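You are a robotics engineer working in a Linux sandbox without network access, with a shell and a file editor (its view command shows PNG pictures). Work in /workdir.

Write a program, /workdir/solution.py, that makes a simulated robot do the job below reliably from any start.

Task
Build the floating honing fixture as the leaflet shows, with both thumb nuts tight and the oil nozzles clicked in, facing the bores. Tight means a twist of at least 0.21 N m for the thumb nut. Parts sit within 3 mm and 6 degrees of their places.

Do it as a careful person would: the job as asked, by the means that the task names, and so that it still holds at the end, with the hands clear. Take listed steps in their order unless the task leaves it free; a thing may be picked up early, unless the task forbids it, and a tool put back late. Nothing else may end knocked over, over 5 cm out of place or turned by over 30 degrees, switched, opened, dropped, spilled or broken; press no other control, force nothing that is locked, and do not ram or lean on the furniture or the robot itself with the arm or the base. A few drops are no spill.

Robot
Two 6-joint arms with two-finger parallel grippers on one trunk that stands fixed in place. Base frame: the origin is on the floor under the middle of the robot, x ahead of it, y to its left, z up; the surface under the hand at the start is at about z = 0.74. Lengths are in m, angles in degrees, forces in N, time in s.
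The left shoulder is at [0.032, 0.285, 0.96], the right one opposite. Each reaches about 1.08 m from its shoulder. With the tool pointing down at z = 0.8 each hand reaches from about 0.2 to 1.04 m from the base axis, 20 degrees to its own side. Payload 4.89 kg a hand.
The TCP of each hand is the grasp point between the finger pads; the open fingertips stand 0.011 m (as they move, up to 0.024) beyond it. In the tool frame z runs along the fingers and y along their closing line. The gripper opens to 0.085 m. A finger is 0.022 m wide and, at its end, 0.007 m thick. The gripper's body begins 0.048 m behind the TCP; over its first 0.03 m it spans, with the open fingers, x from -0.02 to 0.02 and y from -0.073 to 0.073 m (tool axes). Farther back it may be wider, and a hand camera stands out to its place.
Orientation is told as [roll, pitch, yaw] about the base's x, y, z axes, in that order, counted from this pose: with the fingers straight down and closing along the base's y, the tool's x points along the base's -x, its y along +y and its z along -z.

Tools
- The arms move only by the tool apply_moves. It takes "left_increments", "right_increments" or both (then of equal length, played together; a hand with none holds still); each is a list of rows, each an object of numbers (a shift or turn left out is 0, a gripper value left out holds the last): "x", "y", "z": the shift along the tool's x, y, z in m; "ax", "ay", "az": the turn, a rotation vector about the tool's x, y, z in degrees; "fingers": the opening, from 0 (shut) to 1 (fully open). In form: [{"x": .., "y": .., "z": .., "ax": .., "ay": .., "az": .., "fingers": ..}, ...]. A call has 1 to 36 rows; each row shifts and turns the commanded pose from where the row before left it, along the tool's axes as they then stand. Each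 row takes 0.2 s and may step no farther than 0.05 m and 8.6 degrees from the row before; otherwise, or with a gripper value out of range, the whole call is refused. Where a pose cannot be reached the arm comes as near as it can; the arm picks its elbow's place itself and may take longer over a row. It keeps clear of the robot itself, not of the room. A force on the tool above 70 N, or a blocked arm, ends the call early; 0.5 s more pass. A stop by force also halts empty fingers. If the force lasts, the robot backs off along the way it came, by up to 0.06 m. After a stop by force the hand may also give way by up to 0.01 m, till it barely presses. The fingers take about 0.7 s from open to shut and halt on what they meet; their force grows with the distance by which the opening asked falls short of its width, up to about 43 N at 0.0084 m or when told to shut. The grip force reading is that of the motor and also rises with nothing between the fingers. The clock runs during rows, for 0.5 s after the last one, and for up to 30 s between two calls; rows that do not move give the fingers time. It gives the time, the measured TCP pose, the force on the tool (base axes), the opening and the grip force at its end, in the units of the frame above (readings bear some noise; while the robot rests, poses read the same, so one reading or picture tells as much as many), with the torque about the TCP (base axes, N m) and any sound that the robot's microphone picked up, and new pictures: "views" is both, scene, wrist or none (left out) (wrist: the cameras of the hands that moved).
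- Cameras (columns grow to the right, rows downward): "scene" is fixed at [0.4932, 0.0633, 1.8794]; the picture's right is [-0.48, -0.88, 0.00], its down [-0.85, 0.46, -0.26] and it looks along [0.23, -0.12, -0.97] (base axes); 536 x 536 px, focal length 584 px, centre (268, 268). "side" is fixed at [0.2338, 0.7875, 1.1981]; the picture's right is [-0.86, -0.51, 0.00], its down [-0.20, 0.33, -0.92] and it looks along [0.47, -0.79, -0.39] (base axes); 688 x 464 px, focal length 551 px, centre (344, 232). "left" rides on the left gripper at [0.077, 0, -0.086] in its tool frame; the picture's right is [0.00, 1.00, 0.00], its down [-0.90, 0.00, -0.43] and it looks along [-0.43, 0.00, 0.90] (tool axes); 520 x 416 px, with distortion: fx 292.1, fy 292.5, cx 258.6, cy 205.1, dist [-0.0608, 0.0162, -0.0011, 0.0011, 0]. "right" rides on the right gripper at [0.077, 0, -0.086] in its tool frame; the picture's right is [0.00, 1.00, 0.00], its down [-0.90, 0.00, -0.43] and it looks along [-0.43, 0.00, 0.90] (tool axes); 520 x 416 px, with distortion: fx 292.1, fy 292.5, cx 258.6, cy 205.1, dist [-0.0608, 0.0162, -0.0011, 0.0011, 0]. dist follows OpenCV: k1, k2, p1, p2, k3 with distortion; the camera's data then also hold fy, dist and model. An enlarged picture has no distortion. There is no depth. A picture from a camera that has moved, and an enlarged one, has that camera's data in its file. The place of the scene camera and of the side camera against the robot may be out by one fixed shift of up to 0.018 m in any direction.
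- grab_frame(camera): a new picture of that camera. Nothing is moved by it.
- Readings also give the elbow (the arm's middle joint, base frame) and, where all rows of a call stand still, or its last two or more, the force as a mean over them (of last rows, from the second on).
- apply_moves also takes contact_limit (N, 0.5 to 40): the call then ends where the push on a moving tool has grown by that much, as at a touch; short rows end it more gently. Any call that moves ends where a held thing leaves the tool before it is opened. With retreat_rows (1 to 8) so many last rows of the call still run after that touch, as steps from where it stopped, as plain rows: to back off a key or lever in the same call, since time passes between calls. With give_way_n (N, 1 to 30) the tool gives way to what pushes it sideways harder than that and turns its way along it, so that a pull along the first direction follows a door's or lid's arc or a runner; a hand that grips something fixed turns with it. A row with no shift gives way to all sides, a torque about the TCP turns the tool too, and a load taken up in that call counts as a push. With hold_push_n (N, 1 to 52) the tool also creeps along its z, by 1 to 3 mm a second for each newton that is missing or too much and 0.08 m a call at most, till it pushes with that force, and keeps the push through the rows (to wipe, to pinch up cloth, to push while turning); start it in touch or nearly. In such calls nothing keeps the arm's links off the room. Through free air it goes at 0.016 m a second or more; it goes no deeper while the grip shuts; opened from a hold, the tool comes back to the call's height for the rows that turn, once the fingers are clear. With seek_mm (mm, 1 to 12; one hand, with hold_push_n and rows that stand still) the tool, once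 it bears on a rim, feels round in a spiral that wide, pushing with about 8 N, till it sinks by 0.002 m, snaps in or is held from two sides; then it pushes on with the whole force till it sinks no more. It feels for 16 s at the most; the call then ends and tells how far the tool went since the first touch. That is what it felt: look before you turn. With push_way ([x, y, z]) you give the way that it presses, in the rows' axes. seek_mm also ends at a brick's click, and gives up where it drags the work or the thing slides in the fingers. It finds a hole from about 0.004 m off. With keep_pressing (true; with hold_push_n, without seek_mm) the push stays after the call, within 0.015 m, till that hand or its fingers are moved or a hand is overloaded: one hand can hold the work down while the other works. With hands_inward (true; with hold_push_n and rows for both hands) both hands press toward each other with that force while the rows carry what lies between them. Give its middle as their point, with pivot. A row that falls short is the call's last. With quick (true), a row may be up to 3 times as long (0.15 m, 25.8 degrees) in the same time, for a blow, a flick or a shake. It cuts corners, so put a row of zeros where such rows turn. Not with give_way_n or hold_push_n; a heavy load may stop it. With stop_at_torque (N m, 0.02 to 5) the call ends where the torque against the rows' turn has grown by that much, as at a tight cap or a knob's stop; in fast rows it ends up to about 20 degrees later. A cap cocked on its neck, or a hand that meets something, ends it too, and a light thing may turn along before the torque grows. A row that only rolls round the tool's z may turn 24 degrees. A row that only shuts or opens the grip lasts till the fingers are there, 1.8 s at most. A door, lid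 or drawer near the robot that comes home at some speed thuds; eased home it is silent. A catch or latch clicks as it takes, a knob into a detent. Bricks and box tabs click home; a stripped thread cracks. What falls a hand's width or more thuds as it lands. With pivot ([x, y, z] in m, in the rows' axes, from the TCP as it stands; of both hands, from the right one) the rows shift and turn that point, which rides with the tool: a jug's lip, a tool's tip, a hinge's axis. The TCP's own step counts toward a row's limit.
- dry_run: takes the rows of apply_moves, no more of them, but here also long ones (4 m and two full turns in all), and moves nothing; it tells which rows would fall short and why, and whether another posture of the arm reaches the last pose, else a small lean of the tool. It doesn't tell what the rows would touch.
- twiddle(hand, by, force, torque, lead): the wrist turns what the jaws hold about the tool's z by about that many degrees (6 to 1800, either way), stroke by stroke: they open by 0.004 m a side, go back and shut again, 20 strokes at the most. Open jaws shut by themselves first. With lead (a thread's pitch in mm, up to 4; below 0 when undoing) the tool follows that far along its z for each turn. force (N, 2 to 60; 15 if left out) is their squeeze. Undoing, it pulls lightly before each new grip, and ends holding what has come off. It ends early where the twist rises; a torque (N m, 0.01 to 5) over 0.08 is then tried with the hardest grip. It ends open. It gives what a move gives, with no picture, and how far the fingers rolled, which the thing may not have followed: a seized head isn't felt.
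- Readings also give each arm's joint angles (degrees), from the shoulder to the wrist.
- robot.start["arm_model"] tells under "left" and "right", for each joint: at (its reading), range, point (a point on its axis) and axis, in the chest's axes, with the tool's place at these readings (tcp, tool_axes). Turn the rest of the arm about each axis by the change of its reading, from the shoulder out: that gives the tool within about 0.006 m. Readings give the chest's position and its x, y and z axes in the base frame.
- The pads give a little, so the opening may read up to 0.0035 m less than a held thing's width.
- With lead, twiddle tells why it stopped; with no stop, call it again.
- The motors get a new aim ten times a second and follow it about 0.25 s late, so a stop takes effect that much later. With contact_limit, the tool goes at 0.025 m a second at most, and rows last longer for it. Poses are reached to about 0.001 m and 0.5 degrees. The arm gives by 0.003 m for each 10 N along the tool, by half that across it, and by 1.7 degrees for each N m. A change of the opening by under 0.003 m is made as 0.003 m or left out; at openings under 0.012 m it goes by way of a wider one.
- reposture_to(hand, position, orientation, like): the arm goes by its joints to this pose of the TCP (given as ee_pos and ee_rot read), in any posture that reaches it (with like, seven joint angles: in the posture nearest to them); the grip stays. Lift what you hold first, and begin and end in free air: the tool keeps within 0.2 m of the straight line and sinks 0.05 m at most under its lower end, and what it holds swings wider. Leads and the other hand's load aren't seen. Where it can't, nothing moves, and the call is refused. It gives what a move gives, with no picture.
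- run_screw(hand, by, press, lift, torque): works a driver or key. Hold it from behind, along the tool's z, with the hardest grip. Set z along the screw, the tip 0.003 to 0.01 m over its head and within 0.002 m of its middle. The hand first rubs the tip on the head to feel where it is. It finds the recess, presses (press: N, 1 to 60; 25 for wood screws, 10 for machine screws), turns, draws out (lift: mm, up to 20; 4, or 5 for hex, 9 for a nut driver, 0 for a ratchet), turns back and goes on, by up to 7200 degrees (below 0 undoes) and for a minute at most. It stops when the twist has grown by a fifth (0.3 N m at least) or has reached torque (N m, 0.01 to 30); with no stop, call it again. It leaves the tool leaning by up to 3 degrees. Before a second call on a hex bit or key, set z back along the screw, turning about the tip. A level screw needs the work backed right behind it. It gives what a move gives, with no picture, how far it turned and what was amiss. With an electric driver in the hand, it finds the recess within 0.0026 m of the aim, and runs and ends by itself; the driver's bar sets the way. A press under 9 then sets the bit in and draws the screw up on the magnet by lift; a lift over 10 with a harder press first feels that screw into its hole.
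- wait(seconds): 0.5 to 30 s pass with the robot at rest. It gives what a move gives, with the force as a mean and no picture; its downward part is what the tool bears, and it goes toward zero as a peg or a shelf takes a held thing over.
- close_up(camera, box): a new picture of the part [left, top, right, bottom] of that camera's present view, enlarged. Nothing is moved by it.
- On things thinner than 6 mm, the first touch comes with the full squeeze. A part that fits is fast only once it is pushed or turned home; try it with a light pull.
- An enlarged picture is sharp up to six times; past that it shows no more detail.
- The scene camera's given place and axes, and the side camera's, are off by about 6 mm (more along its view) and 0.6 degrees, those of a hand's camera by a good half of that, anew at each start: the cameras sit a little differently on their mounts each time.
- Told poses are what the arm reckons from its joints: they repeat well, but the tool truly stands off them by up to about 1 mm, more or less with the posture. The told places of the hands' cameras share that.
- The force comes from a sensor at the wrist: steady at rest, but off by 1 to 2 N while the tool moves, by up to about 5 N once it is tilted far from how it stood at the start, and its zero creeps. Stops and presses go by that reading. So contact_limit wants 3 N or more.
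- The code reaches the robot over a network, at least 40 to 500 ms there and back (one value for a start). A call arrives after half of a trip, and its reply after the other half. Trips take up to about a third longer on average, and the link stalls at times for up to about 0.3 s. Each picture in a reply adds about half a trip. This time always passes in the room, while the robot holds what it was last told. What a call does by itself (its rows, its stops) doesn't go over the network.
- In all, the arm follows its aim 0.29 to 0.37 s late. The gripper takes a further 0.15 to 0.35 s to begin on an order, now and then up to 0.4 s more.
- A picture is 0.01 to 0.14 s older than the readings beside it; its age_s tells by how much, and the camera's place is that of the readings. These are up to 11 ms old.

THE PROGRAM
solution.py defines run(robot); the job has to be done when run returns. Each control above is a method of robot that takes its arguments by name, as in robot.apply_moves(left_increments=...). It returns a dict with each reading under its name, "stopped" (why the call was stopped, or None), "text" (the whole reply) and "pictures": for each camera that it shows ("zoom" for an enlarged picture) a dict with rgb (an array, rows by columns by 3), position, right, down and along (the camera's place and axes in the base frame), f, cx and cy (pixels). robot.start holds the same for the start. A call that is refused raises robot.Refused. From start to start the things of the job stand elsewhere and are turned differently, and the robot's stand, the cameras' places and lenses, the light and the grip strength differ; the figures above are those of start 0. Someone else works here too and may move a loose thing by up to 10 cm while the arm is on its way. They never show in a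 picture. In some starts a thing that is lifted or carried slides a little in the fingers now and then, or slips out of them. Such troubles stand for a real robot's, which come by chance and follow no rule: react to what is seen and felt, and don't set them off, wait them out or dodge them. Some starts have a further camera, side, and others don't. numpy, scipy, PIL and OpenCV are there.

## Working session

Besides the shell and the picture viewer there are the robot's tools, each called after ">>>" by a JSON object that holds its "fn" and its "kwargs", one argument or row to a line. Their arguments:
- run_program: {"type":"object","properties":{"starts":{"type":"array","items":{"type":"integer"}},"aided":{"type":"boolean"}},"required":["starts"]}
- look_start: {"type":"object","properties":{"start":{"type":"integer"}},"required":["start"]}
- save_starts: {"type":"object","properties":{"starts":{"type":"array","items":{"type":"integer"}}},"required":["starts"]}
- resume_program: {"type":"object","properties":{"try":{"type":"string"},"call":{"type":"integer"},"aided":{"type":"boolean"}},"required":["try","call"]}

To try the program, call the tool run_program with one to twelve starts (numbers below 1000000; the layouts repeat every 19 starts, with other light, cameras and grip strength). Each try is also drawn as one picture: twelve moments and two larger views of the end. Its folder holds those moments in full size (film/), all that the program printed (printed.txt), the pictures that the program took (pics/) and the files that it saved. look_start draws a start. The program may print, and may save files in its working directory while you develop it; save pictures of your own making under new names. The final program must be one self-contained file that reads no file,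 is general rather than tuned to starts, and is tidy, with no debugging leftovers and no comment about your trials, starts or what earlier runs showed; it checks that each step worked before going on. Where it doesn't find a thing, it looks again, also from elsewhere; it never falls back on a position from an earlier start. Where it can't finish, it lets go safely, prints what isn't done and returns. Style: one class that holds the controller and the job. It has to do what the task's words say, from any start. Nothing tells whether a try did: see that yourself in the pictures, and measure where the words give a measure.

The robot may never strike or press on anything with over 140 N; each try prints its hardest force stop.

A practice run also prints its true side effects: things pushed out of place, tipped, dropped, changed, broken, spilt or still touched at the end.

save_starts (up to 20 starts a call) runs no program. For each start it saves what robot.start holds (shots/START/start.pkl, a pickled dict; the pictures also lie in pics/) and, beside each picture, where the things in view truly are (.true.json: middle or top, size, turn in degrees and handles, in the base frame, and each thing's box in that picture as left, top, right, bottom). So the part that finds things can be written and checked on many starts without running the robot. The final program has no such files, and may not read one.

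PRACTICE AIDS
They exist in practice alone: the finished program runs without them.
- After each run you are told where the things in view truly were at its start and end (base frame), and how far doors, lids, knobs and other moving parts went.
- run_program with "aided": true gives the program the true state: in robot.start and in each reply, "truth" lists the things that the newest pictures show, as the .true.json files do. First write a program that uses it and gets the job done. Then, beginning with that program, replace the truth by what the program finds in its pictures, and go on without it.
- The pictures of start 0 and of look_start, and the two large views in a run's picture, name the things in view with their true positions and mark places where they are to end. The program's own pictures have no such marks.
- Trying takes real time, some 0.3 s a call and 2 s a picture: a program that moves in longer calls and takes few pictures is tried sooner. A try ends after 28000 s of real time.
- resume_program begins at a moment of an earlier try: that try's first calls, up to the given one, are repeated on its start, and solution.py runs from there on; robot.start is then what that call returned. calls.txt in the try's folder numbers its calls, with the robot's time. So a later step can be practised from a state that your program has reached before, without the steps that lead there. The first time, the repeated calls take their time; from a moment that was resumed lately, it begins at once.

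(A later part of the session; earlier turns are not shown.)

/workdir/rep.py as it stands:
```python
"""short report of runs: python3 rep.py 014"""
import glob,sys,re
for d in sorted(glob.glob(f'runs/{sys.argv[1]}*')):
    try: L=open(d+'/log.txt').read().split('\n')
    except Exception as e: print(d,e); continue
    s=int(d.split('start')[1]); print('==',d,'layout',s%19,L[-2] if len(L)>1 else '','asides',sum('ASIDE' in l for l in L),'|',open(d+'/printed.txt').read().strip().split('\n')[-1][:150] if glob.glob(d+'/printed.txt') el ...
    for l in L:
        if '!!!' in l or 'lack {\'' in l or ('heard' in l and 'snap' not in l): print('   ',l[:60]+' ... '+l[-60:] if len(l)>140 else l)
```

View /workdir/v/m1.png

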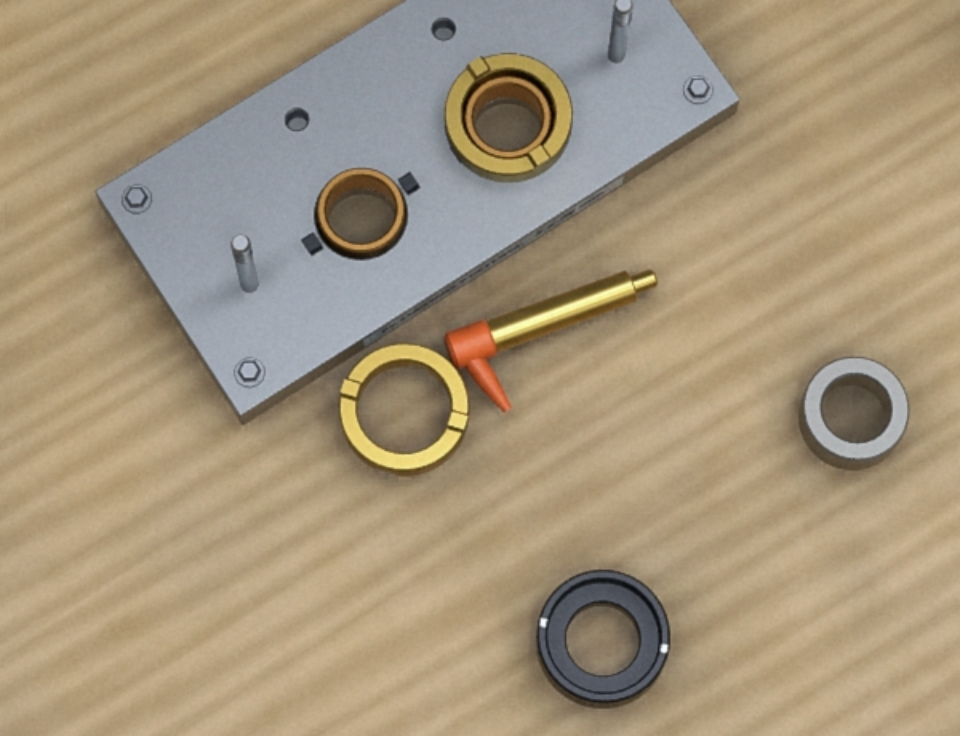

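```bash
cd /workdir; ls; wc -l src/*.py; cat build.sh; python3 rep.py 021 | head -150
```

```text
C10.npy
__pycache__
build.sh
devlib.py
devwrap.py
dv.py
e1.py
e2.py
e3.py
e4.py
e5.py
e6.py
e7.py
e8.py
ed.py
geo.py
main.py
main_old.py
mem.log
mg.py
mont.py
o0.txt
o1.txt
pics
rep.py
resume.txt
runs
s1.out
s2.out
shots
showlog.py
sim.py
simall.sh
solution.py
src
src_v1
src_v2
src_v3
start0
t1.py
t10.py
t11.py
t12.py
t13.py
t14.py
t15.py
t16.py
t17.py
t18.py
t19.py
t2.py
t20.py
t21.py
t22.py
t23.py
t24.py
t25.py
t26.py
t27.py
t3.py
t4.py
t5.py
t6.py
t7.out
t7.py
t8.py
t9.py
tail_dev.py
tail_exp.py
tail_inj.py
tail_mosaic.py
v
worlds.pkl
   153 src/1_geometry.py
   217 src/2_shapes.py
   386 src/3_vision.py
   483 src/4_planning.py
   785 src/5_job.py
  2024 total
#!/bin/bash
cd /workdir; cat src/[0-9]*.py > main.py; cp main.py solution.py
for f in "$@"; do cat $f >> solution.py; done
== runs/021_start124 layout 10 [620 1458s] cpu 120 asides 7 | The fixture is built.
    [42 85s] lack {'float ring': 1}
    [65 123s] !!! the guide sleeve is not where it was seen
    [77 136s] survey [('guide sleeve', 922, -15, 750, 1.0, 0.93)] lack {'float ring': 1}
    [165 284s] !!! the fingers met something beside the bridge
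    [230 411s] !!! the nest has slipped out of the left hand
    [298 516s] !!! the bushing has slipped out of the right hand
== runs/021_start126 layout 12 [233 358s] cpu 110 asides 3 | Not fitted: 1 x float ring, 2 x nest, 2 x bushing, 2 x spacer, 1 x bridge, 2 x thumb nut, 2 x nozzle
    [150 348s] !!! no float ring can be gripped
    [161 358s] !!! no float ring can be gripped
    [170 358s] !!! no float ring can be gripped
    [179 358s] !!! no float ring can be gripped
    [188 358s] !!! no float ring can be gripped
    [197 358s] !!! no float ring can be gripped
    [206 358s] !!! no float ring can be gripped
    [215 358s] !!! no float ring can be gripped
    [224 358s] !!! no float ring can be gripped
    [233 358s] !!! no float ring can be gripped
== runs/021_start127 layout 13 [541 1486s] cpu 98 asides 2 | The fixture is built.
    [67 146s] !!! the guide sleeve is not where it was seen
    [103 222s] !!! the guide sleeve has slipped out of the right hand
    [399 1184s]   ~ apply_moves {} [0.6649, -0.0496, 0.8986] F [ ... ng left the tool; the commanded pose is now the measured one
    [399 1184s] !!! the nozzle has slipped out of the right hand
== runs/021_start129 layout 15 [453 1298s] cpu 128 asides 1 | The fixture is built.
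    [167 343s] !!! the nest is not where it was seen
== runs/021_start130 layout 16 [509 1356s] cpu 89 asides 3 | The fixture is built.
    [161 302s] !!! the nest has slipped out of the left hand
    [229 419s] !!! the bushing has slipped out of the right hand
== runs/021_start132 layout 18 [630 1723s] cpu 117 asides 3 | The fixture is built.
    [42 101s] lack {'float ring': 1}
    [76 172s] !!! the guide sleeve has slipped out of the left hand
    [88 182s] survey [('guide sleeve', 819, 8, 769, 1.0, 0.96)] lack {'float ring': 1}
    [247 526s] !!! the bushing has slipped out of the right hand
    [459 1326s] !!! the nozzle has slipped out of the right hand
    [508 1444s] !!! the nozzle is not where it was seen
    [556 1560s] !!! the nozzle is not where it was seen
```

```bash
cd /workdir; sed -n 1,700p src/5_job.py
```

```text
# ---------------------------------------------------------------------------------------------
# The controller and the job. A step that goes wrong raises RuntimeError and is tried again.
# ---------------------------------------------------------------------------------------------

HOVER = 60.0
TABLE_GUESS = 740.0
NUT_TORQUE, NUT_PITCH, NUT_RUN = 0.3, 1.25, 2200
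GRIP_PUSH = 30
TRIES = 10


def plan_of(cost, hand, part, pick, place=None, drag=None):
    """What to do next with a part: bring it to a place, drag it that way, or else set it aside."""
    return Record(cost=cost, hand=hand, part=part, pick=pick, place=place, drag=drag)


class FixtureBuilder:
    def __init__(self, robot):
        self.robot = robot
        self.readings = dict(robot.start)
        self.lenses = robot.start["pictures"]
        self.shoulders = {hand: self.shoulder_of(hand) for hand in HANDS}
        self.mounts = {hand: inverse(self.tool(hand)) @ told_pose(self.lenses[hand]) for hand in HANDS}
        self.corrections = {camera: np.eye(4) for camera in self.lenses}
        self.woods = {camera: wood_chroma(picture["rgb"]) for camera, picture in self.lenses.items()}
        self.holds = dict.fromkeys(HANDS)
        self.clicked = False
        self.plate = None
        self.plate_poses = {}
        self.things = []
        self.doubts = []
        self.drops = []
        self.snags = []
        self.shaken = False
        self.table = TABLE_GUESS

    # ---- Moving -------------------------------------------------------------------------------

    def shoulder_of(self, hand):
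        points = self.readings["arm_model"][hand]["point"]
        local = np.array([points[0][0], points[0][1], points[1][2]])
        return 1000 * (self.readings["chest position"] + local @ np.array(self.readings["chest axes"]))

    def tool(self, hand):
        pose = frame(1000 * np.array(self.readings[hand + "_ee_pos"]))
        pose[:3, :3] = Rotation.from_euler("xyz", self.readings[hand + "_ee_rot"], degrees=True).as_matrix()
        return pose @ DOWN

    def opening(self, hand):
        return 1000 * self.readings[hand + "_opening"]

    def call(self, control, **arguments):
        """Runs a control of the robot, notes its readings and sees that nothing has left the fingers."""
        try:
            self.readings.update(getattr(self.robot, control)(**arguments))
        except self.robot.Refused as refusal:
            raise RuntimeError(f"{control} was refused: {refusal}") from refusal
        self.clicked |= "snap" in self.readings["text"] or "click" in self.readings["text"]
        for hand, hold in self.holds.items():
            if hold and self.opening(hand) < hold.width - 6:
                self.holds[hand] = None
                self.drops.append(self.tool(hand)[:2, 3])
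                raise RuntimeError(f"the {hold.part.kind} has slipped out of the {hand} hand")
        return self.readings["stopped"]

    def play(self, hand, rows, **options):
        """Plays rows till they end or are stopped; tells why they were stopped."""
        for first in range(0, len(rows), 36):
            stopped = self.call("apply_moves", **{hand + "_increments": rows[first:first + 36]}, **options)
            if stopped:
                return stopped
        return None

    def move(self, hand, *goals, stride=32.0, **options):
        rows, pose = [], self.tool(hand)
        for goal in goals:
            way = inverse(pose) @ goal
            count = int(max(norm(way[:3, 3]) / stride, norm(turn_of(way)) / 8.3)) + 1
            turn = turn_of(way) / count
            for index in range(count):
                shift = way[:3, 3] @ frame(turn=index * turn)[:3, :3] / count / 1000
                rows.append(dict(zip(("x", "y", "z", "ax", "ay", "az"), map(float, (*shift, *turn)))))
            pose = goal
        return self.play(hand, rows, **options)

    def miss(self, hand, goal):
        return apart(self.tool(hand), goal)

    def reach(self, hand, *goals, within=3.0, **options):
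        """Moves through free air and sees that the last pose is reached."""
        stopped = self.move(hand, *goals, **options)
        for _ in range(2):
            if not stopped and self.miss(hand, goals[-1]) > within:
                stopped = self.move(hand, goals[-1], **options)
        if stopped or self.miss(hand, goals[-1]) > 6:
            raise RuntimeError(f"the {hand} hand did not get through: {stopped or 'out of reach'}")

    def rise(self, hand, height):
        self.reach(hand, within_reach(self.shoulders[hand], shifted(self.tool(hand), height * Z)), stride=15)

    def set_opening(self, hand, opening):
        if abs(self.opening(hand) - opening) > 2:
            self.play(hand, [{"fingers": float(np.clip(opening / FULL_OPENING, 0, 1))}])

    def travel(self, hand, goal):
        """Up, across and down to a pose, with the hand, its load and the arm clear of all things."""
        shoulder, hold, start = self.shoulders[hand], self.holds[hand], self.tool(hand)
        if self.miss(hand, goal) < 2:
            return
        if not self.holds[self.other(hand)]:
            self.park(self.other(hand))
        clouds = hand_clouds(hold.width, hold.width) if hold else hand_clouds(0, FULL_OPENING)
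        load = np.vstack([*clouds, carry(hold.grip, SHAPES[hold.part.kind].cloud[::5])] if hold else clouds)
        way = clear_way(shoulder, arc(shoulder, start, goal), load, self.ground().wide)
        if way[0][2, 3] > start[2, 3] + 3:
            self.reach(hand, way[0], within=6, stride=20)
        self.reach(hand, *way[1:], stride=45)
        goal = within_reach(shoulder, goal)
        if self.miss(hand, goal) > 3:
            self.reach(hand, goal, stride=20, contact_limit=12)

    @staticmethod
    def other(hand):
        return HANDS[hand == "left"]

    def park(self, hand):
        """Takes a hand to its own side, out of the other's way and out of the scene camera's."""
        shoulder, start = self.shoulders[hand], self.tool(hand)
        goal = frame(shoulder + (300, 130 * np.sign(shoulder[1]), 40)) @ DOWN
        if self.miss(hand, goal) > 20:
            way = [within_reach(shoulder, shifted(pose, max(0, self.table + 190 - pose[2, 3]) * Z))
                   for pose in arc(shoulder, start, goal)]
            self.reach(hand, way[0], within=6, stride=20)
            self.reach(hand, *way[1:], within=6, stride=45)

    # ---- Looking ------------------------------------------------------------------------------

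    def ground(self, *ignored):
        held = [hold.part for hold in self.holds.values() if hold]
        return relief(without(self.things, *ignored, *held), self.table)

    def close_up(self, camera, box_of_pixels):
        return self.robot.close_up(camera=camera, box=[int(edge) for edge in box_of_pixels])["pictures"]["zoom"]

    def sharp_picture(self, camera, count):
        """The camera's whole view, from count by count enlarged parts."""
        height, width = self.lenses[camera]["rgb"].shape[:2]
        size = np.array([width, height]) // count + 2
        corners = product(*(np.linspace(0, end, count).astype(int) for end in (width, height) - size))
        return mosaic([self.close_up(camera, (*corner, *(corner + size))) for corner in corners])

    def scene_view(self):
        for hand in HANDS:
            self.park(hand)
        picture = self.sharp_picture("scene", 3)
        return view_of(picture, told_pose(picture) @ self.corrections["scene"], self.woods["scene"])

    def hand_view(self, hand, points=None):
        """A view from a hand's camera, enlarged to the given points."""
        lens, tool = self.lenses[hand], self.tool(hand)
        size = np.array(lens["rgb"].shape[1::-1])
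        low, span = np.zeros(2), size
        if points is not None:
            camera = Record(pose=tool @ self.mounts[hand], f=lens["f"], centre=np.array([lens["cx"], lens["cy"]]))
            pixels = np.clip(project(camera, points), 0, size)
            span = size * np.clip(((np.ptp(pixels, axis=0) + 30) / size).max(), 0.2, 1)
            low = np.clip((pixels.min(0) + pixels.max(0) - span) / 2, 0, size - span)
        picture = self.close_up(hand, (*low, *(low + span)))
        opening = self.holds[hand].width if self.holds[hand] else self.opening(hand)
        fingers, body = hand_solids(opening, opening)
        return view_of(picture, told_pose(picture) @ self.corrections[hand], self.woods[hand],
                       placed(fingers + body[:3], tool))

    def viewpoint(self, hand, point, roll, offset):
        """The hand upright, rolled against its arm, with the point at that offset from it."""
        shoulder = self.shoulders[hand]
        tool = frame(point, (posture(shoulder, frame(point) @ DOWN).swivel - roll) * Z) @ DOWN
        return within_reach(shoulder, tool @ frame(-np.array(offset)))

    def look_down_at(self, hand, point, roll, offset):
        self.travel(hand, self.viewpoint(hand, point, roll, offset))
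        self.set_opening(hand, FULL_OPENING)
        return self.hand_view(hand)

    def touch_plate(self, hand):
        """The height at which this hand's fingertips meet the plate."""
        ground, shoulder = self.ground(), self.shoulders[hand]
        spots = carry(self.plate.pose, grid((-30, 30), spread(75, 15)))
        yaw = heading(self.plate.pose[:3, 0])
        tools = [frame(spot + (tip_reach(0) + 2) * Z, yaw * Z) @ DOWN for spot in spots]
        tool = min(tools, key=lambda pose: access(shoulder, pose, 0, ground)[0] + 0.004 * abs(pose[1, 3] - spots[:, 1].mean()))
        self.travel(hand, shifted(tool, 25 * Z))
        self.set_opening(hand, 0)
        self.reach(hand, shifted(tool, 8 * Z), contact_limit=6)
        if not self.move(hand, shifted(tool, -14 * Z), stride=1.2, contact_limit=4):
            raise RuntimeError("the fingers did not meet the plate")
        height = self.tool(hand)[2, 3] - tip_reach(0)
        self.rise(hand, 30)
        return height

    def calibrate(self, hand):
        """Finds how the hand's camera sits, and where the plate is for this arm, from several views."""
        shape, views = SHAPES["plate"], []
        for roll, offset in ((-120, (20, 0, 150)), (0, (40, 90, 210)), (0, (40, -90, 210)), (120, (10, 0, 130))):
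            views.append(self.look_down_at(hand, carry(self.plate.pose, 12 * X), roll, offset))
            views[-1].blockers += solids_of(thing for thing in self.things if thing.loose)
        fits = [search(shape, [self.plate.pose], grid(spread(40, 2), spread(40, 2)), view, 3.0,
                       [5, 5, 20, 0.01, 0.01, 2], 1)[0] for view in views]
        self.move_world(frame(np.mean([found.pose[:3, 3] for found in fits], axis=0),
                              np.mean([heading(found.pose[:3, 0]) for found in fits]) * Z))
        pose = self.plate.pose.copy()
        pose[2, 3] = self.touch_plate(hand)
        result = fit(shape, pose, views, [5, 5, 0.01, 0.01, 0.01, 2], 4.0, mount_slack=[4, 4, 4, 0.6, 0.6, 0.6])
        if result.support < 0.6:
            raise RuntimeError(f"the {hand} camera does not show the plate clearly")
        self.corrections[hand] = self.corrections[hand] @ result.mount
        self.plate_poses[hand] = result.pose
        self.move_world(result.pose)

    def move_world(self, plate_pose):
        """Takes everything known along with a better measure of the plate."""
        change = plate_pose @ inverse(self.plate.pose)
        for thing in self.things:
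            thing.pose = change @ thing.pose
        camera = told_pose(self.lenses["scene"])
        self.corrections["scene"] = inverse(camera) @ change @ camera @ self.corrections["scene"]
        self.table = plate_pose[2, 3] - PLATE_HEIGHT

    def get_bearings(self):
        view = self.scene_view()
        plates = find_plate(view, self.table)
        if not plates or plates[0].merit < 0.5:
            raise RuntimeError("the base plate is not to be seen")
        found = plates[0].pose
        pose = frame((*found[:2, 3], self.table + PLATE_HEIGHT), heading(found[:3, 0]) * Z)
        change = pose @ inverse(found)
        view.pose = change @ view.pose
        fit(SHAPES["plate"], pose, [view], [0.01] * 6, 2.0, mount_slack=[5, 5, 5, 0.3, 0.3, 0.3])
        self.corrections["scene"] = inverse(told_pose(self.lenses["scene"])) @ view.pose
        self.plate = Record(kind="plate", pose=pose, loose=False)
        self.things = [self.plate] + find_surroundings(view, self.plate)
        self.things += find_loose_parts(view, self.things, self.table)
        for hand in HANDS:
            self.calibrate(hand)
        self.look_around()

    def survey(self):
        """Finds all loose parts anew; what was measured closely is kept where it still holds."""
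        view, measured = self.scene_view(), [part for part in self.loose() if part.measured]
        self.things = without(self.things, *self.loose())
        for part in find_loose_parts(view, self.things, self.table, self.doubts):
            self.things.append(next((old for old in measured if coincide(old, part)), part))
        self.look_around()

    def covers(self):
        """The bridge, if it lies on top of something that it may hide."""
        return [part for part in self.loose("bridge") if not lies_flat("bridge", part.pose, self.table) and not part.moves]

    def look_around(self):
        """Looks with the hands' cameras for the parts that the scene camera does not show: where
        something was dropped, then all over the bench."""
        spots = self.drops[-1:] + [(x, side * y) for side in (1, -1)
                                   for x, y in ((780, 60), (780, 330), (620, 480), (520, 160))]
        for x, y in spots:
            if not any(lacking(self.things, kind) for kind in PART_COUNTS) or self.covers():
                return
            view = self.look_down_at(HANDS[int(y < 0)], (x, y, self.table), 0, (10, 0, 220))
            self.things += find_loose_parts(view, self.things, self.table, self.doubts)
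        self.doubts = []

    def part_view(self, hand, part, margin=8):
        reach = SHAPES[part.kind].extent + margin
        view = self.hand_view(hand, np.vstack([centre_of(part) + reach * spokes(8), cloud_of(part)[::7]]))
        view.blockers += solids_of(near(without(self.things, part), centre_of(part), 60))
        return view

    def inspect(self, hand, part):
        """Measures a loose part closely with the hand's camera."""
        shape, view = unmarked(SHAPES[part.kind]), self.part_view(hand, part)
        fixed = near(without(self.things, *self.loose()), centre_of(part), 80)
        lowest = cloud_of(part)[:, 2].min()
        turns, lifts = (0,), (0,)
        if part.kind in ("bridge", "nozzle") or lowest > self.table + 3:
            lifts = [lift for lift in spread(15, 3) if lowest + lift > self.table - 4]
        if not upright(part.pose):
            turns = (0, -5, 5)
        poses = [turned_about(part.pose, turn * Z, centre_of(part)) for turn in turns]
        fits = search(shape, poses, grid(spread(14, 2), spread(14, 2), lifts), view, 2.0, [3, 3, 4, 6, 6, 6])
< truncated lines 291-434 >
...f, hand, kind, place, ground):
        grips = [grip for grip in standing_grips(kind) if kind != "thumb nut" or grip.key[0] == 0]
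        return grip_options(self.shoulders[hand], grips, self.plate.pose @ place, ground, STEPS[kind].depth + 8)

    def plan(self, kind, places):
        """The next move on the way to bringing a part of this kind to one of the places."""
        on_plate = self.on_plate()
        if any(part.kind != kind for part in on_plate):
            parts = [part for part in on_plate if part.kind != kind]
            plans = [plan for part in parts for plan in self.plan_aside(part)]
        elif lacking(self.things, kind) and self.covers():
            parts = self.covers()
            plans = self.plan_aside(parts[0])
        else:
            parts = on_plate or self.loose(kind)
            plans = [plan for part in parts for plan in self.plan_direct(part, places)]
            ground = self.ground(*parts)
            if not plans and not any(self.put_options(hand, kind, place, ground) for hand in HANDS for place in places):
                spot = (self.plate.pose @ places[0])[:3, 3]
                parts = near(without(self.loose(), *parts), spot, 100)
            if min((plan.cost for plan in plans), default=np.inf) > 9:
                plans += [plan for part in parts for plan in self.plan_aside(part)]
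        plans += [self.plan_look(part) for part in parts if not part.measured]
        if not plans:
            raise RuntimeError(f"no {kind} can be gripped")
        return min(plans, key=lambda plan: plan.cost)

    def plan_look(self, part):
        """A close look at a part, for when no grip on it is known."""
        hand = HANDS[int(centre_of(part)[1] < 0)]
        return plan_of(500, hand, part, Record(tool=self.viewpoint(hand, centre_of(part), 0, (10, 0, 40))))

    def on_plate(self):
        return [part for part in self.loose() if lies_on(part, self.plate)]

    def meeting(self, giver, grip, width, puts):
        """Where the giver holds out a nozzle so that the other hand can take it by one of the puts' grips."""
        taker, best = self.other(giver), None
        side = np.sign(self.shoulders[taker][1])
        for put in sorted(puts.values(), key=lambda option: option.cost):
            if best and put.cost > best.cost or not hands_clear(grip @ put.grip.pose, width, put.grip.width):
                continue
            for yaw, lean in product((0, -25, 25), (45, 30, 60)):
                pose = frame((620, 0, self.table + 130), yaw * Z) @ spin(X, -side * lean)
                pose = pose @ spin(Z, side * 90 - heading(grip[2, :3])) @ frame(-55 * Z)
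                give, take = pose @ inverse(grip), pose @ put.grip.pose
                cost = 2 * put.cost + abs(yaw) / 25 + abs(lean - 45) / 15
                cost += strain(self.shoulders[giver], give) + strain(self.shoulders[taker], take)
                if max(give[2, 2], take[2, 2]) < -0.45 and cost < (best.cost if best else np.inf):
                    best = Record(cost=cost, tool=give, grip=put.grip)
        return best

    def free_spot(self, hand, up):
        """A tool pose that sets the held part down, that way up, on a clear spot which both arms reach."""
        hold, shoulder, ground = self.holds[hand], self.shoulders[hand], self.ground()
        kind, tool = hold.part.kind, self.tool(hand)
        pose = levelled(kind, tool @ hold.grip, self.table, up)
        tips = carry(pose @ inverse(hold.grip), hand_clouds(hold.width, hold.width + 9)[0])[:, 2].min()
        pose = shifted(pose, max(0, self.table + 1 - tips) * Z - carry(pose, SHAPES[kind].middle) * (1, 1, 0))
        room = cv2.distanceTransform((ground.tight < self.table + 1).astype(np.uint8), cv2.DIST_L2, 3)
        footprint, choices = carry(pose, SHAPES[kind].cloud[::23]), []
        for turn, spot in product(range(0, 360, 30), grid(range(530, 780, 20), spread(300, 20))):
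            gap = pixel_values(room, map_cells(carry(frame(spot, turn * Z), footprint)), 0).min()
            if gap > 22:
                far = max(norm((spot - each)[:2]) for each in self.shoulders.values())
                goal = frame(spot, turn * Z) @ pose @ inverse(hold.grip)
                cost = max(0, 55 - gap) / 6 + max(0, far - 800) / 15 + norm((spot - tool[:3, 3])[:2]) / 200
                choices.append((cost + norm(turn_of(inverse(tool) @ goal)) / 120, goal))
        best = Record(cost=np.inf)
        for cost, goal in sorted(choices, key=lambda choice: choice[0]):
            if cost < best.cost:
                effort, opening = access(shoulder, goal, hold.width, ground)
                best = min(best, Record(cost=cost + effort, tool=goal, opening=opening), key=lambda each: each.cost)
        return best if best.cost < np.inf else None

    def put_option(self, hand, target):
        """The best tool pose that brings the held part to a target. A nut has to be on the tool's axis."""
        hold, ground, tool = self.holds[hand], self.ground(), self.tool(hand)
        kind, options = hold.part.kind, []
        for pose in twins(kind, target):
            goal = pose @ inverse(hold.grip)
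            cost, opening = access(self.shoulders[hand], shifted(goal, 1.5 * Z), hold.width, ground, STEPS[kind].depth)
            cost += norm(turn_of(inverse(tool) @ goal)) / 60
            options.append(Record(cost=cost, tool=goal, opening=opening, grip=hold))
        best = min(options, key=lambda option: option.cost)
        askew = angle_between(hold.grip[:3, 2], -Z) > 3 or norm(hold.grip[:2, 3]) > 2.5
        if best.cost == np.inf or kind == "thumb nut" and askew:
            raise RuntimeError(f"the {kind} cannot be put in as it is held")
        return best

    # ---- Handling -----------------------------------------------------------------------------

    def close_on(self, hand, part, grip):
        opening = self.opening(hand)
        self.set_opening(hand, 0)
        if abs(self.opening(hand) + 1 - grip.width) > 4.5:
            self.set_opening(hand, opening)
            self.doubts.append(Record(kind=part.kind, pose=part.pose))
            raise RuntimeError(f"the {hand} hand has missed the {part.kind}")
        self.holds[hand] = Record(part=part, grip=inverse(self.tool(hand)) @ part.pose, width=grip.width, up=grip.up)

    def come_down(self, hand, part, pick):
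        self.set_opening(hand, pick.opening)
        self.reach(hand, shifted(pick.tool, 35 * Z), within=1.0, stride=15)
        if self.move(hand, pick.tool, stride=4, contact_limit=6) and self.tool(hand)[2, 3] > pick.tool[2, 3] + 2:
            self.snags.append(pick.tool)
            raise RuntimeError(f"the fingers met something beside the {part.kind}")

    def grasp(self, hand, part, pick):
        self.come_down(hand, part, pick)
        self.close_on(hand, part, pick.grip)

    def let_go(self, hand, opening, height=HOVER):
        hold, self.holds[hand] = self.holds[hand], None
        hold.part.pose = self.tool(hand) @ hold.grip
        self.set_opening(hand, opening)
        self.rise(hand, height)
        self.set_opening(hand, FULL_OPENING)

    def set_aside(self, hand):
        hold, part = self.holds[hand], self.holds[hand].part
        spot = self.free_spot(hand, hold.up) or self.free_spot(hand, -hold.grip[2, :3])
        if not spot:
            raise RuntimeError("there is no free spot on the table")
        self.travel(hand, shifted(spot.tool, 25 * Z))
        self.move(hand, shifted(spot.tool, -6 * Z), stride=3, contact_limit=4)
        self.let_go(hand, spot.opening)
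        part.pose = levelled(part.kind, part.pose, self.table)
        if part.pose[2, 2] < -0.7 and part.kind not in ONE_WAY_UP:
            part.pose = overturned(part.kind, part.pose)
        part.moves += 1

    def drag(self, hand, part, pick, way):
        """Slides a part over the table: held, or pushed by the shut fingers."""
        if pick.opening:
            self.grasp(hand, part, pick)
        else:
            self.come_down(hand, part, pick)
        start, lift = self.tool(hand), (2 if pick.opening else 0) * Z
        self.move(hand, shifted(start, lift), shifted(start, way + lift), stride=4, contact_limit=12)
        gone = self.tool(hand)[:3, 3] - start[:3, 3] - lift
        if pick.opening:
            self.move(hand, shifted(start, gone))
            self.let_go(hand, pick.opening)
        else:
            part.pose = shifted(part.pose, max(0, norm(gone) - 7) * unit(way))
            self.move(hand, shifted(start, gone - 4 * unit(way)))
            self.rise(hand, HOVER)

    def fetch(self, kind, places):
        """Ends with a part of this kind in a hand, gripped so that it can go to one of the places.
        A part is measured from over the planned grip, and again if that changes the plan."""
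        seen = []
        for _ in range(24):
            plan = self.plan(kind, places)
            hand, part, hover = plan.hand, plan.part, shifted(plan.pick.tool, HOVER * Z)
            looks = sum(each is part for each in seen)
            if not looks or self.miss(hand, hover) > 30:
                self.travel(hand, hover)
                if looks < 3:
                    self.set_opening(hand, FULL_OPENING)
                    self.inspect(hand, part)
                    seen.append(part)
                    continue
            if plan.drag is not None:
                self.drag(hand, part, plan.pick, plan.drag)
            else:
                self.grasp(hand, part, plan.pick)
                self.rise(hand, 25)
                if plan.place is not None:
                    return hand, plan.place
                self.set_aside(hand)
            if part.kind == "bridge" and any(lacking(self.things, each) for each in PART_COUNTS):
                self.survey()
            seen = []
        raise RuntimeError(f"no good grip on the {kind} was found")

    def hand_over(self, giver, place):
        """Passes a nozzle, held by its stem, to the other hand, which takes it by the head."""
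        taker, hold = self.other(giver), self.holds[giver]
        self.inspect_hold(giver)
        meeting = self.meeting(giver, hold.grip, hold.width, self.put_options(taker, "nozzle", place, self.ground()))
        if not meeting:
            raise RuntimeError("the nozzle cannot be passed on as it is held")
        self.travel(giver, meeting.tool)
        self.travel(taker, self.tool(giver) @ hold.grip @ meeting.grip.pose @ frame(-55 * Z))
        self.set_opening(taker, FULL_OPENING)
        self.inspect_hold(giver, taker)
        hold.part.pose = self.tool(giver) @ hold.grip
        tool = hold.part.pose @ meeting.grip.pose
        self.set_opening(taker, 34)
        self.reach(taker, tool @ frame(-35 * Z), within=1.0, stride=10)
        self.reach(taker, tool, stride=4, contact_limit=6)
        self.close_on(taker, hold.part, meeting.grip)
        self.holds[giver] = None
        self.set_opening(giver, 34)
        self.reach(giver, self.tool(giver) @ frame(-80 * Z), stride=15)
        return taker

    def lower_in(self, hand, kind, place):
        """Lines the held part up over its place and lowers it as far as it goes by itself."""
        step, put = STEPS[kind], self.put_option(hand, self.plate_poses[hand] @ place)
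        self.travel(hand, shifted(put.tool, step.hover * Z))
        for _ in range(3):
            self.inspect_hold(hand)
            put = self.put_option(hand, self.inspect_plate(hand) @ place)
            self.reach(hand, shifted(put.tool, (step.depth + 5) * Z), within=0.6, stride=8)
            self.move(hand, shifted(put.tool, -3.5 * Z), stride=2.5, contact_limit=9)
            if self.tool(hand)[2, 3] < put.tool[2, 3] + step.rest:
                return put
            self.rise(hand, put.tool[2, 3] + step.hover - self.tool(hand)[2, 3])
        raise RuntimeError(f"the {kind} does not go in")

    def screw_down(self, hand):
        """Starts a nut on its stud and runs it down till it has twice stood the twist. A nut that
        jams on the way, or never comes tight, is taken off again."""
        self.play(hand, [{"az": 10.0}] * 9, hold_push_n=5)
        hold, self.holds[hand] = self.holds[hand], None
        rolled = stops = 0
        while stops < 2 and rolled < 2 * NUT_RUN:
            stopped = self.call("twiddle", hand=hand, by=900, torque=NUT_TORQUE, lead=NUT_PITCH)
            stops = stops + 1 if "torque" in (stopped or "") else 0
            rolled += max(self.readings["fingers rolled"], 100)
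        if stops == 2 and rolled > 0.7 * NUT_RUN:
            return self.rise(hand, HOVER)
        for _ in range(5):
            if "come off" in (self.call("twiddle", hand=hand, by=-900, lead=-NUT_PITCH) or ""):
                self.holds[hand] = hold
                break
        raise RuntimeError("the thumb nut does not run down its stud")

    def click_in(self, hand, put):
        """Pushes a nozzle into its hole till it is heard to take. Where that needs more than the grip
        can hold, the shut fingers press on its head."""
        part = self.holds[hand].part
        self.move(hand, shifted(put.tool, -9 * Z), stride=1.5, contact_limit=GRIP_PUSH)
        self.move(hand, shifted(self.tool(hand), 3 * Z))
        self.let_go(hand, put.opening, put.tool[2, 3] + HOVER - self.tool(hand)[2, 3])
        if not self.clicked:
            self.inspect(hand, part)
            tool = put.tool.copy()
            tool[:3, 3] = carry(part.pose, 92 * Z) - tip_reach(0) * tool[:3, 2]
            self.set_opening(hand, 0)
            self.reach(hand, shifted(tool, 10 * Z), within=0.6, stride=10)
            self.move(hand, shifted(tool, -5 * Z), stride=1.5, contact_limit=4)
            for force in (15, 25, 35, 44, 52):
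                if not self.clicked:
                    self.play(hand, [{}] * 6, hold_push_n=force, push_way=(-tool[2, :3]).tolist())
            self.rise(hand, 40)
            self.set_opening(hand, FULL_OPENING)
        if not self.clicked:
            raise RuntimeError("the nozzle does not click in")

    def turn_back(self, hand, part, put, turn):
        """Turns a nozzle in its hole."""
        self.grasp(hand, part, Record(**{**vars(put), "tool": turned_about(put.tool, turn * Z, part.pose[:3, 3])}))
        self.reach(hand, put.tool, within=0.6)
        self.let_go(hand, put.opening)

    def centre_nest(self, nest):
        """A nest floats along its slots. If it has been pushed off its middle, the fingers squeeze it back."""
        grips = [grip.pose for grip in standing_grips("nest") if grip.key[0] == 0 and abs(grip.pose[0, 1]) > 0.99]
        tools = [(hand, self.plate_poses[hand] @ nest.place @ frame(3 * Z) @ grip)
                 for hand in HANDS for grip in grips]
        hand, tool = min(tools, key=lambda each: strain(self.shoulders[each[0]], shifted(each[1], HOVER * Z)))
        self.travel(hand, shifted(tool, HOVER * Z))
        self.set_opening(hand, FULL_OPENING)
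```

```bash
cd /workdir; sed -n 288,437p src/5_job.py; echo ......; sed -n 700,790p src/5_job.py
```

```text
            turns = (0, -5, 5)
        poses = [turned_about(part.pose, turn * Z, centre_of(part)) for turn in turns]
        fits = search(shape, poses, grid(spread(14, 2), spread(14, 2), lifts), view, 2.0, [3, 3, 4, 6, 6, 6])
        best = likeliest(shape, fits, fixed, self.table)
        if best.merit < 0.66:
            wider = self.part_view(hand, part, 40)
            claim(wider, [(SHAPES[thing.kind], thing.pose) for thing in fixed], 1.0)
            other = likeliest(shape, find_again(part.kind, wider, part.pose), fixed, self.table)
            if other.merit > max(best.merit + 0.06, 0.55):
                best, view = other, wider
        part.measured = best.merit > 0.45
        if not part.measured:
            self.doubts.append(Record(kind=part.kind, pose=part.pose))
            raise RuntimeError(f"the {part.kind} is not where it was seen")
        floor = floor_at(self.plate, carry(best.pose, shape.middle))
        props = solids_of(near(without(self.things, part), centre_of(part), shape.extent + 40))
        part.pose = settled(part.kind, best, view, floor, props)

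    def inspect_seat(self, hand, part, place):
        """Sees that a part, which has just been let go, sits at its place; tells how far it is turned."""
        shape, seat = SHAPES[part.kind], self.plate_poses[hand] @ place
        part.pose = seat
        view = self.part_view(hand, part)
        found = fit(shape, seat, [view], [2, 2, 1.5, 2, 2, 1], 2.0)
        part.pose = turned_to_match(part.kind, found.pose, view)
        way = inverse(seat) @ part.pose
        if found.merit < 0.45 or norm(way[:3, 3] * (1, 1, 0.8)) > STEPS[part.kind].play or angle_between(way[:3, 2], Z) > 5:
            raise RuntimeError(f"the {part.kind} does not sit right")
        return wrapped(heading(way[:3, 0]), SYMMETRY.get(part.kind, 1))

    def inspect_hold(self, hand, watcher=None):
        """Measures how the part sits in the fingers, as it may have slid; the other hand may watch."""
        hold, tool = self.holds[hand], self.tool(hand)
        kind, shape, pose = hold.part.kind, SHAPES[hold.part.kind], tool @ hold.grip
        pads = carry(tool, (tip_reach(hold.width) - 5) * Z)
        poses = [turned_about(pose, turn * tool[:3, 1], pads) for turn in sorted(spread(15, 3), key=abs)]
        view = self.hand_view(watcher or hand, np.vstack([carry(each, shape.cloud[::7]) for each in poses[:7]]))
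        view.blockers += solids_of(near(without(self.things, hold.part), carry(pose, shape.middle), 80))
        if watcher:
            view.blockers += placed(sum(hand_solids(hold.width, hold.width), []), tool)
        shifts = grid(spread(9, 1.5), spread(3, 1.5), spread(9, 1.5)) @ tool[:3, :3].T
        roll = 10 if kind == "nozzle" else 1.5
        fits = [fit(shape, pose, [view], [1, 1, 0.3, roll / 3, 1.5, 2], 1.0, tool)]
        fits += [fit(shape, each, [view], [1, 1, 1.5, roll / 3, 1.5, 2], 1.0, tool) for each in poses]
        fits += search(shape, poses, shifts, view, 1.5, [3, 2, 3, roll, 6, 3], 2, tool)
        best = max(fits, key=lambda found: found.support + 0.1 * found.colour + 0.05 * (found is fits[0]))
        if best.support < 0.45:
            raise RuntimeError(f"the {kind} sits askew in the {hand} hand")
        hold.grip = inverse(tool) @ (turn_to_spout(best.pose, view) if kind == "nozzle" else best.pose)

    def inspect_plate(self, hand):
        """Measures the plate anew for this arm as it now stands."""
        view, hold = self.hand_view(hand), self.holds[hand]
        view.blockers += placed(SHAPES[hold.part.kind].solids, self.tool(hand) @ hold.grip)
        view.blockers += solids_of(near(without(self.things, self.plate, hold.part), self.plate.pose[:3, 3], 140))
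        found = fit(SHAPES["plate"], self.plate_poses[hand], [view], [0.8, 0.8, 0.01, 0.01, 0.01, 0.1], 1.2)
        return found.pose if found.support > 0.5 else self.plate_poses[hand]

    # ---- Planning -----------------------------------------------------------------------------

    def pick_options(self, hand, part, ground, grips=None):
        """The grips that a hand can make on a part. Those near to where the hand is cost a little
        less, and those where the fingers have met something before cost much more."""
        tool = self.tool(hand)

        def extra_cost(pose):
            return min(apart(tool, shifted(pose, HOVER * Z)) / 40, 0.8) + 15 * sum(apart(snag, pose) < 18 for snag in self.snags)

        return grip_options(self.shoulders[hand], grips or grips_of(part.kind, part.pose), part.pose, ground, 40, extra_cost)

    def loose(self, kind=None):
        return [thing for thing in self.things if thing.loose and kind in (None, thing.kind)]

    def plan_aside(self, part, patience=2):
        """The grip that moves a part to a free spot, or else one of the parts that are in its way."""
        others = sorted(near(without(self.loose(), part), centre_of(part), 150),
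                        key=lambda other: distance(solids_of([other]), cloud_of(part)[::9]).min())
        covers = [other for other in others if lies_on(other, part)]
        ground = self.ground(part)
        plans = [plan_of(pick.cost + 7 * (1 + part.moves), hand, part, pick)
                 for hand in HANDS if not covers for pick in self.pick_options(hand, part, ground).values()]
        for other in (covers or others[:4]) if patience else ():
            if not plans and (covers or any(self.pick_options(hand, part, self.ground(part, other)) for hand in HANDS)):
                plans = [Record(**{**vars(plan), "cost": plan.cost + 7}) for plan in self.plan_aside(other, patience - 1)]
        if not plans and not covers and part.kind == "bridge":
            plans = [plan for hand in HANDS for plan in self.plan_drags(hand, part, ground)]
        elif not plans and not covers and part.measured:
            plans = self.plan_shoves(part, ground)
        for other in others[:3] if patience and part.measured else ():
            if not plans and not other.moves:
                plans = self.plan_aside(other, 0)
        return sorted(plans, key=lambda plan: plan.cost)[:1]

    def plan_drags(self, hand, part, ground):
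        """The clear ways to slide the bridge, where it cannot be lifted, over the table toward an arm."""
        shoulder, cloud, plans = self.shoulders[hand], cloud_of(part)[::7], []
        picks = self.pick_options(hand, part, ground, dragging_grips()).values()
        for pick, way in product(sorted(picks, key=lambda each: each.cost)[:3], spokes(48)):
            for drag in np.arange(20, 241, 20)[:, None] * way:
                gain = norm(centre_of(part) - shoulder) - norm(centre_of(part) + drag - shoulder)
                if gain < 5 or heights_over(ground.easy, cloud + drag).min() < -2:
                    break
                if access(shoulder, shifted(pick.tool, drag), pick.grip.width, ground)[0] == np.inf:
                    break
                plans.append(plan_of(60 + pick.cost - gain / 8, hand, part, pick, drag=drag))
        return plans

    def plan_shoves(self, part, ground):
        """The clear ways to push a part, which cannot be gripped where it lies, with the shut fingers."""
        cloud, with_part, plans = cloud_of(part)[::3], self.ground(), []
        for way in (spin(Z, heading(self.plate.pose[:3, 0]) + turn)[:3, 0] for turn in np.arange(0, 360, 22.5)):
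            rubs = [(heights_over(ground.tight, cloud + gone * way) < -2).sum() for gone in range(0, 71, 10)]
            length = 10 * np.argmax(np.append(rubs, np.inf) > rubs[0] + 1) - 10
            options = []
            for hand, shoulder in self.shoulders.items() if length >= 30 else ():
                for tool, cost in shoving_poses(shoulder, part, way):
                    cost += access(shoulder, tool, 0, with_part)[0]
                    for gone in range(length, 0, -10) if cost < np.inf else ():
                        cost += access(shoulder, shifted(tool, gone * way), 0, ground)[0] / 5
                    options.append(plan_of(cost, hand, part, Record(tool=tool, opening=0), drag=length * way))
            for plan in sorted((option for option in options if option.cost < np.inf), key=lambda each: each.cost)[:1]:
                moved = Record(kind=part.kind, pose=shifted(part.pose, (length - 7) * way))
                picks = [pick.cost for hand in HANDS for pick in self.pick_options(hand, moved, ground).values()]
                plan.cost += 60 + min(picks + [80]) + centre_of(moved)[0] / 20
                plans.append(plan)
        return plans

    def plan_direct(self, part, places):
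        """The grips after which a part can go to one of the places without being set down."""
        ground, plans = self.ground(part), []
        if any(lies_on(other, part) for other in near(without(self.loose(), part), centre_of(part), 100)):
            return plans
        for hand in HANDS:
            picks = self.pick_options(hand, part, ground)
            for place in places if picks else ():
                lying = part.kind == "nozzle" and not upright(part.pose)
                puts = self.put_options(self.other(hand) if lying else hand, part.kind, place, ground)
                if lying:
                    keys = [key for key in picks if key[0] == "stem" and abs(key[1]) <= 20 and 30 <= key[2] <= 46 and not key[-1]]
                    meetings = [(picks[key], self.meeting(hand, inverse(picks[key].grip.pose), 14, puts)) for key in keys]
                    pairs = [(pick, meeting.cost / 2) for pick, meeting in meetings if meeting]
                else:
                    pairs = [(picks[key], puts[key].cost) for key in picks.keys() & puts.keys()]
                plans += [plan_of(pick.cost + 2 * cost, hand, part, pick, place) for pick, cost in pairs]
        return plans

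    def put_options(self, hand, kind, place, ground):
        grips = [grip for grip in standing_grips(kind) if kind != "thumb nut" or grip.key[0] == 0]
        return grip_options(self.shoulders[hand], grips, self.plate.pose @ place, ground, STEPS[kind].depth + 8)

......
        self.set_opening(hand, FULL_OPENING)
        seat, view = self.plate_poses[hand] @ nest.place, self.part_view(hand, nest, 14)
        view.blockers = [solid for solid in view.blockers if norm(solid[0][:2, 3] - seat[:2, 3]) > 1]
        fits = search(SHAPES["nest"], [seat], spread(12, 1)[:, None] * seat[:3, 0], view, 1.0, [2] + [0.3] * 5, 3)
        off = min((norm(found.pose[:2, 3] - seat[:2, 3]) for found in fits[:1] if found.support > 0.4), default=9)
        if off > 1.5:
            self.come_down(hand, nest, Record(tool=tool, opening=62 + 2 * off))
            self.set_opening(hand, 52)
            self.set_opening(hand, 64)
            self.rise(hand, HOVER)

    # ---- The job ------------------------------------------------------------------------------

    def open_places(self, kind):
        taken = [thing.place for thing in self.things if thing.kind == kind and not thing.loose]
        return without(STEPS[kind].places, *taken)

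    def fit_part(self, kind):
        """Brings a part of this kind to one of its open places and makes it fast there."""
        if self.shaken and not self.on_plate():
            nozzles = [thing.place[1, 3] for thing in self.things if thing.kind == "nozzle" and not thing.loose]
            for nest in self.things:
                if nest.kind == "nest" and not nest.loose and nest.place[1, 3] not in nozzles:
                    self.centre_nest(nest)
            self.shaken = False
        hand, place = self.fetch(kind, self.open_places(kind))
        part = self.holds[hand].part
        if kind == "nozzle" and not upright(part.pose):
            hand = self.hand_over(hand, place)
        self.clicked = False
        put = self.lower_in(hand, kind, place)
        if kind == "thumb nut":
            self.screw_down(hand)
        elif kind == "nozzle":
            self.click_in(hand, put)
        else:
            self.let_go(hand, put.opening)
        turn = self.inspect_seat(hand, part, place)
        for _ in range(3):
            if kind == "nozzle" and abs(turn) > 3:
                self.turn_back(hand, part, put, turn)
                turn = self.inspect_seat(hand, part, place)
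        if abs(turn) > 5:
            raise RuntimeError(f"the {kind} is turned the wrong way")
        part.pose, part.loose, part.place = self.plate.pose @ place, False, place

    def clear_hands(self):
        """Draws the hands out of whatever they were at, sets down what they hold and parks them."""
        for hand in sorted(HANDS, key=lambda each: bool(self.holds[each])):
            tool = self.tool(hand)
            if not self.holds[hand] and norm(tool[:3, 3] - self.tool(self.other(hand))[:3, 3]) < 150:
                self.reach(hand, tool @ frame(-60 * Z), stride=15)
            if self.holds[hand]:
                self.set_aside(hand)
            self.park(hand)
            self.set_opening(hand, FULL_OPENING)

    def persist(self, action, *arguments, survey=False):
        """Does a step and tells whether it worked. After a mishap it clears the hands, looks at the
        table anew if that is asked for, and tries again."""
        for attempt in range(TRIES):
            try:
                if attempt:
                    self.clear_hands()
                if attempt and survey:
                    self.survey()
                action(*arguments)
                return True
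            except RuntimeError as mishap:
                print(f"Mishap: {mishap}.")
                self.shaken = True
        return False

    def build(self):
        going = self.persist(self.get_bearings)
        for kind in STEPS:
            while going and self.open_places(kind):
                going = self.persist(self.fit_part, kind, survey=True)
        missing = [f"{len(self.open_places(kind))} x {kind}" for kind in STEPS if self.open_places(kind)]
        print("Not fitted: " + ", ".join(missing) if missing else "The fixture is built.")
        if not self.persist(self.clear_hands):
            print("The hands are not clear.")


def run(robot):
    FixtureBuilder(robot).build()
```

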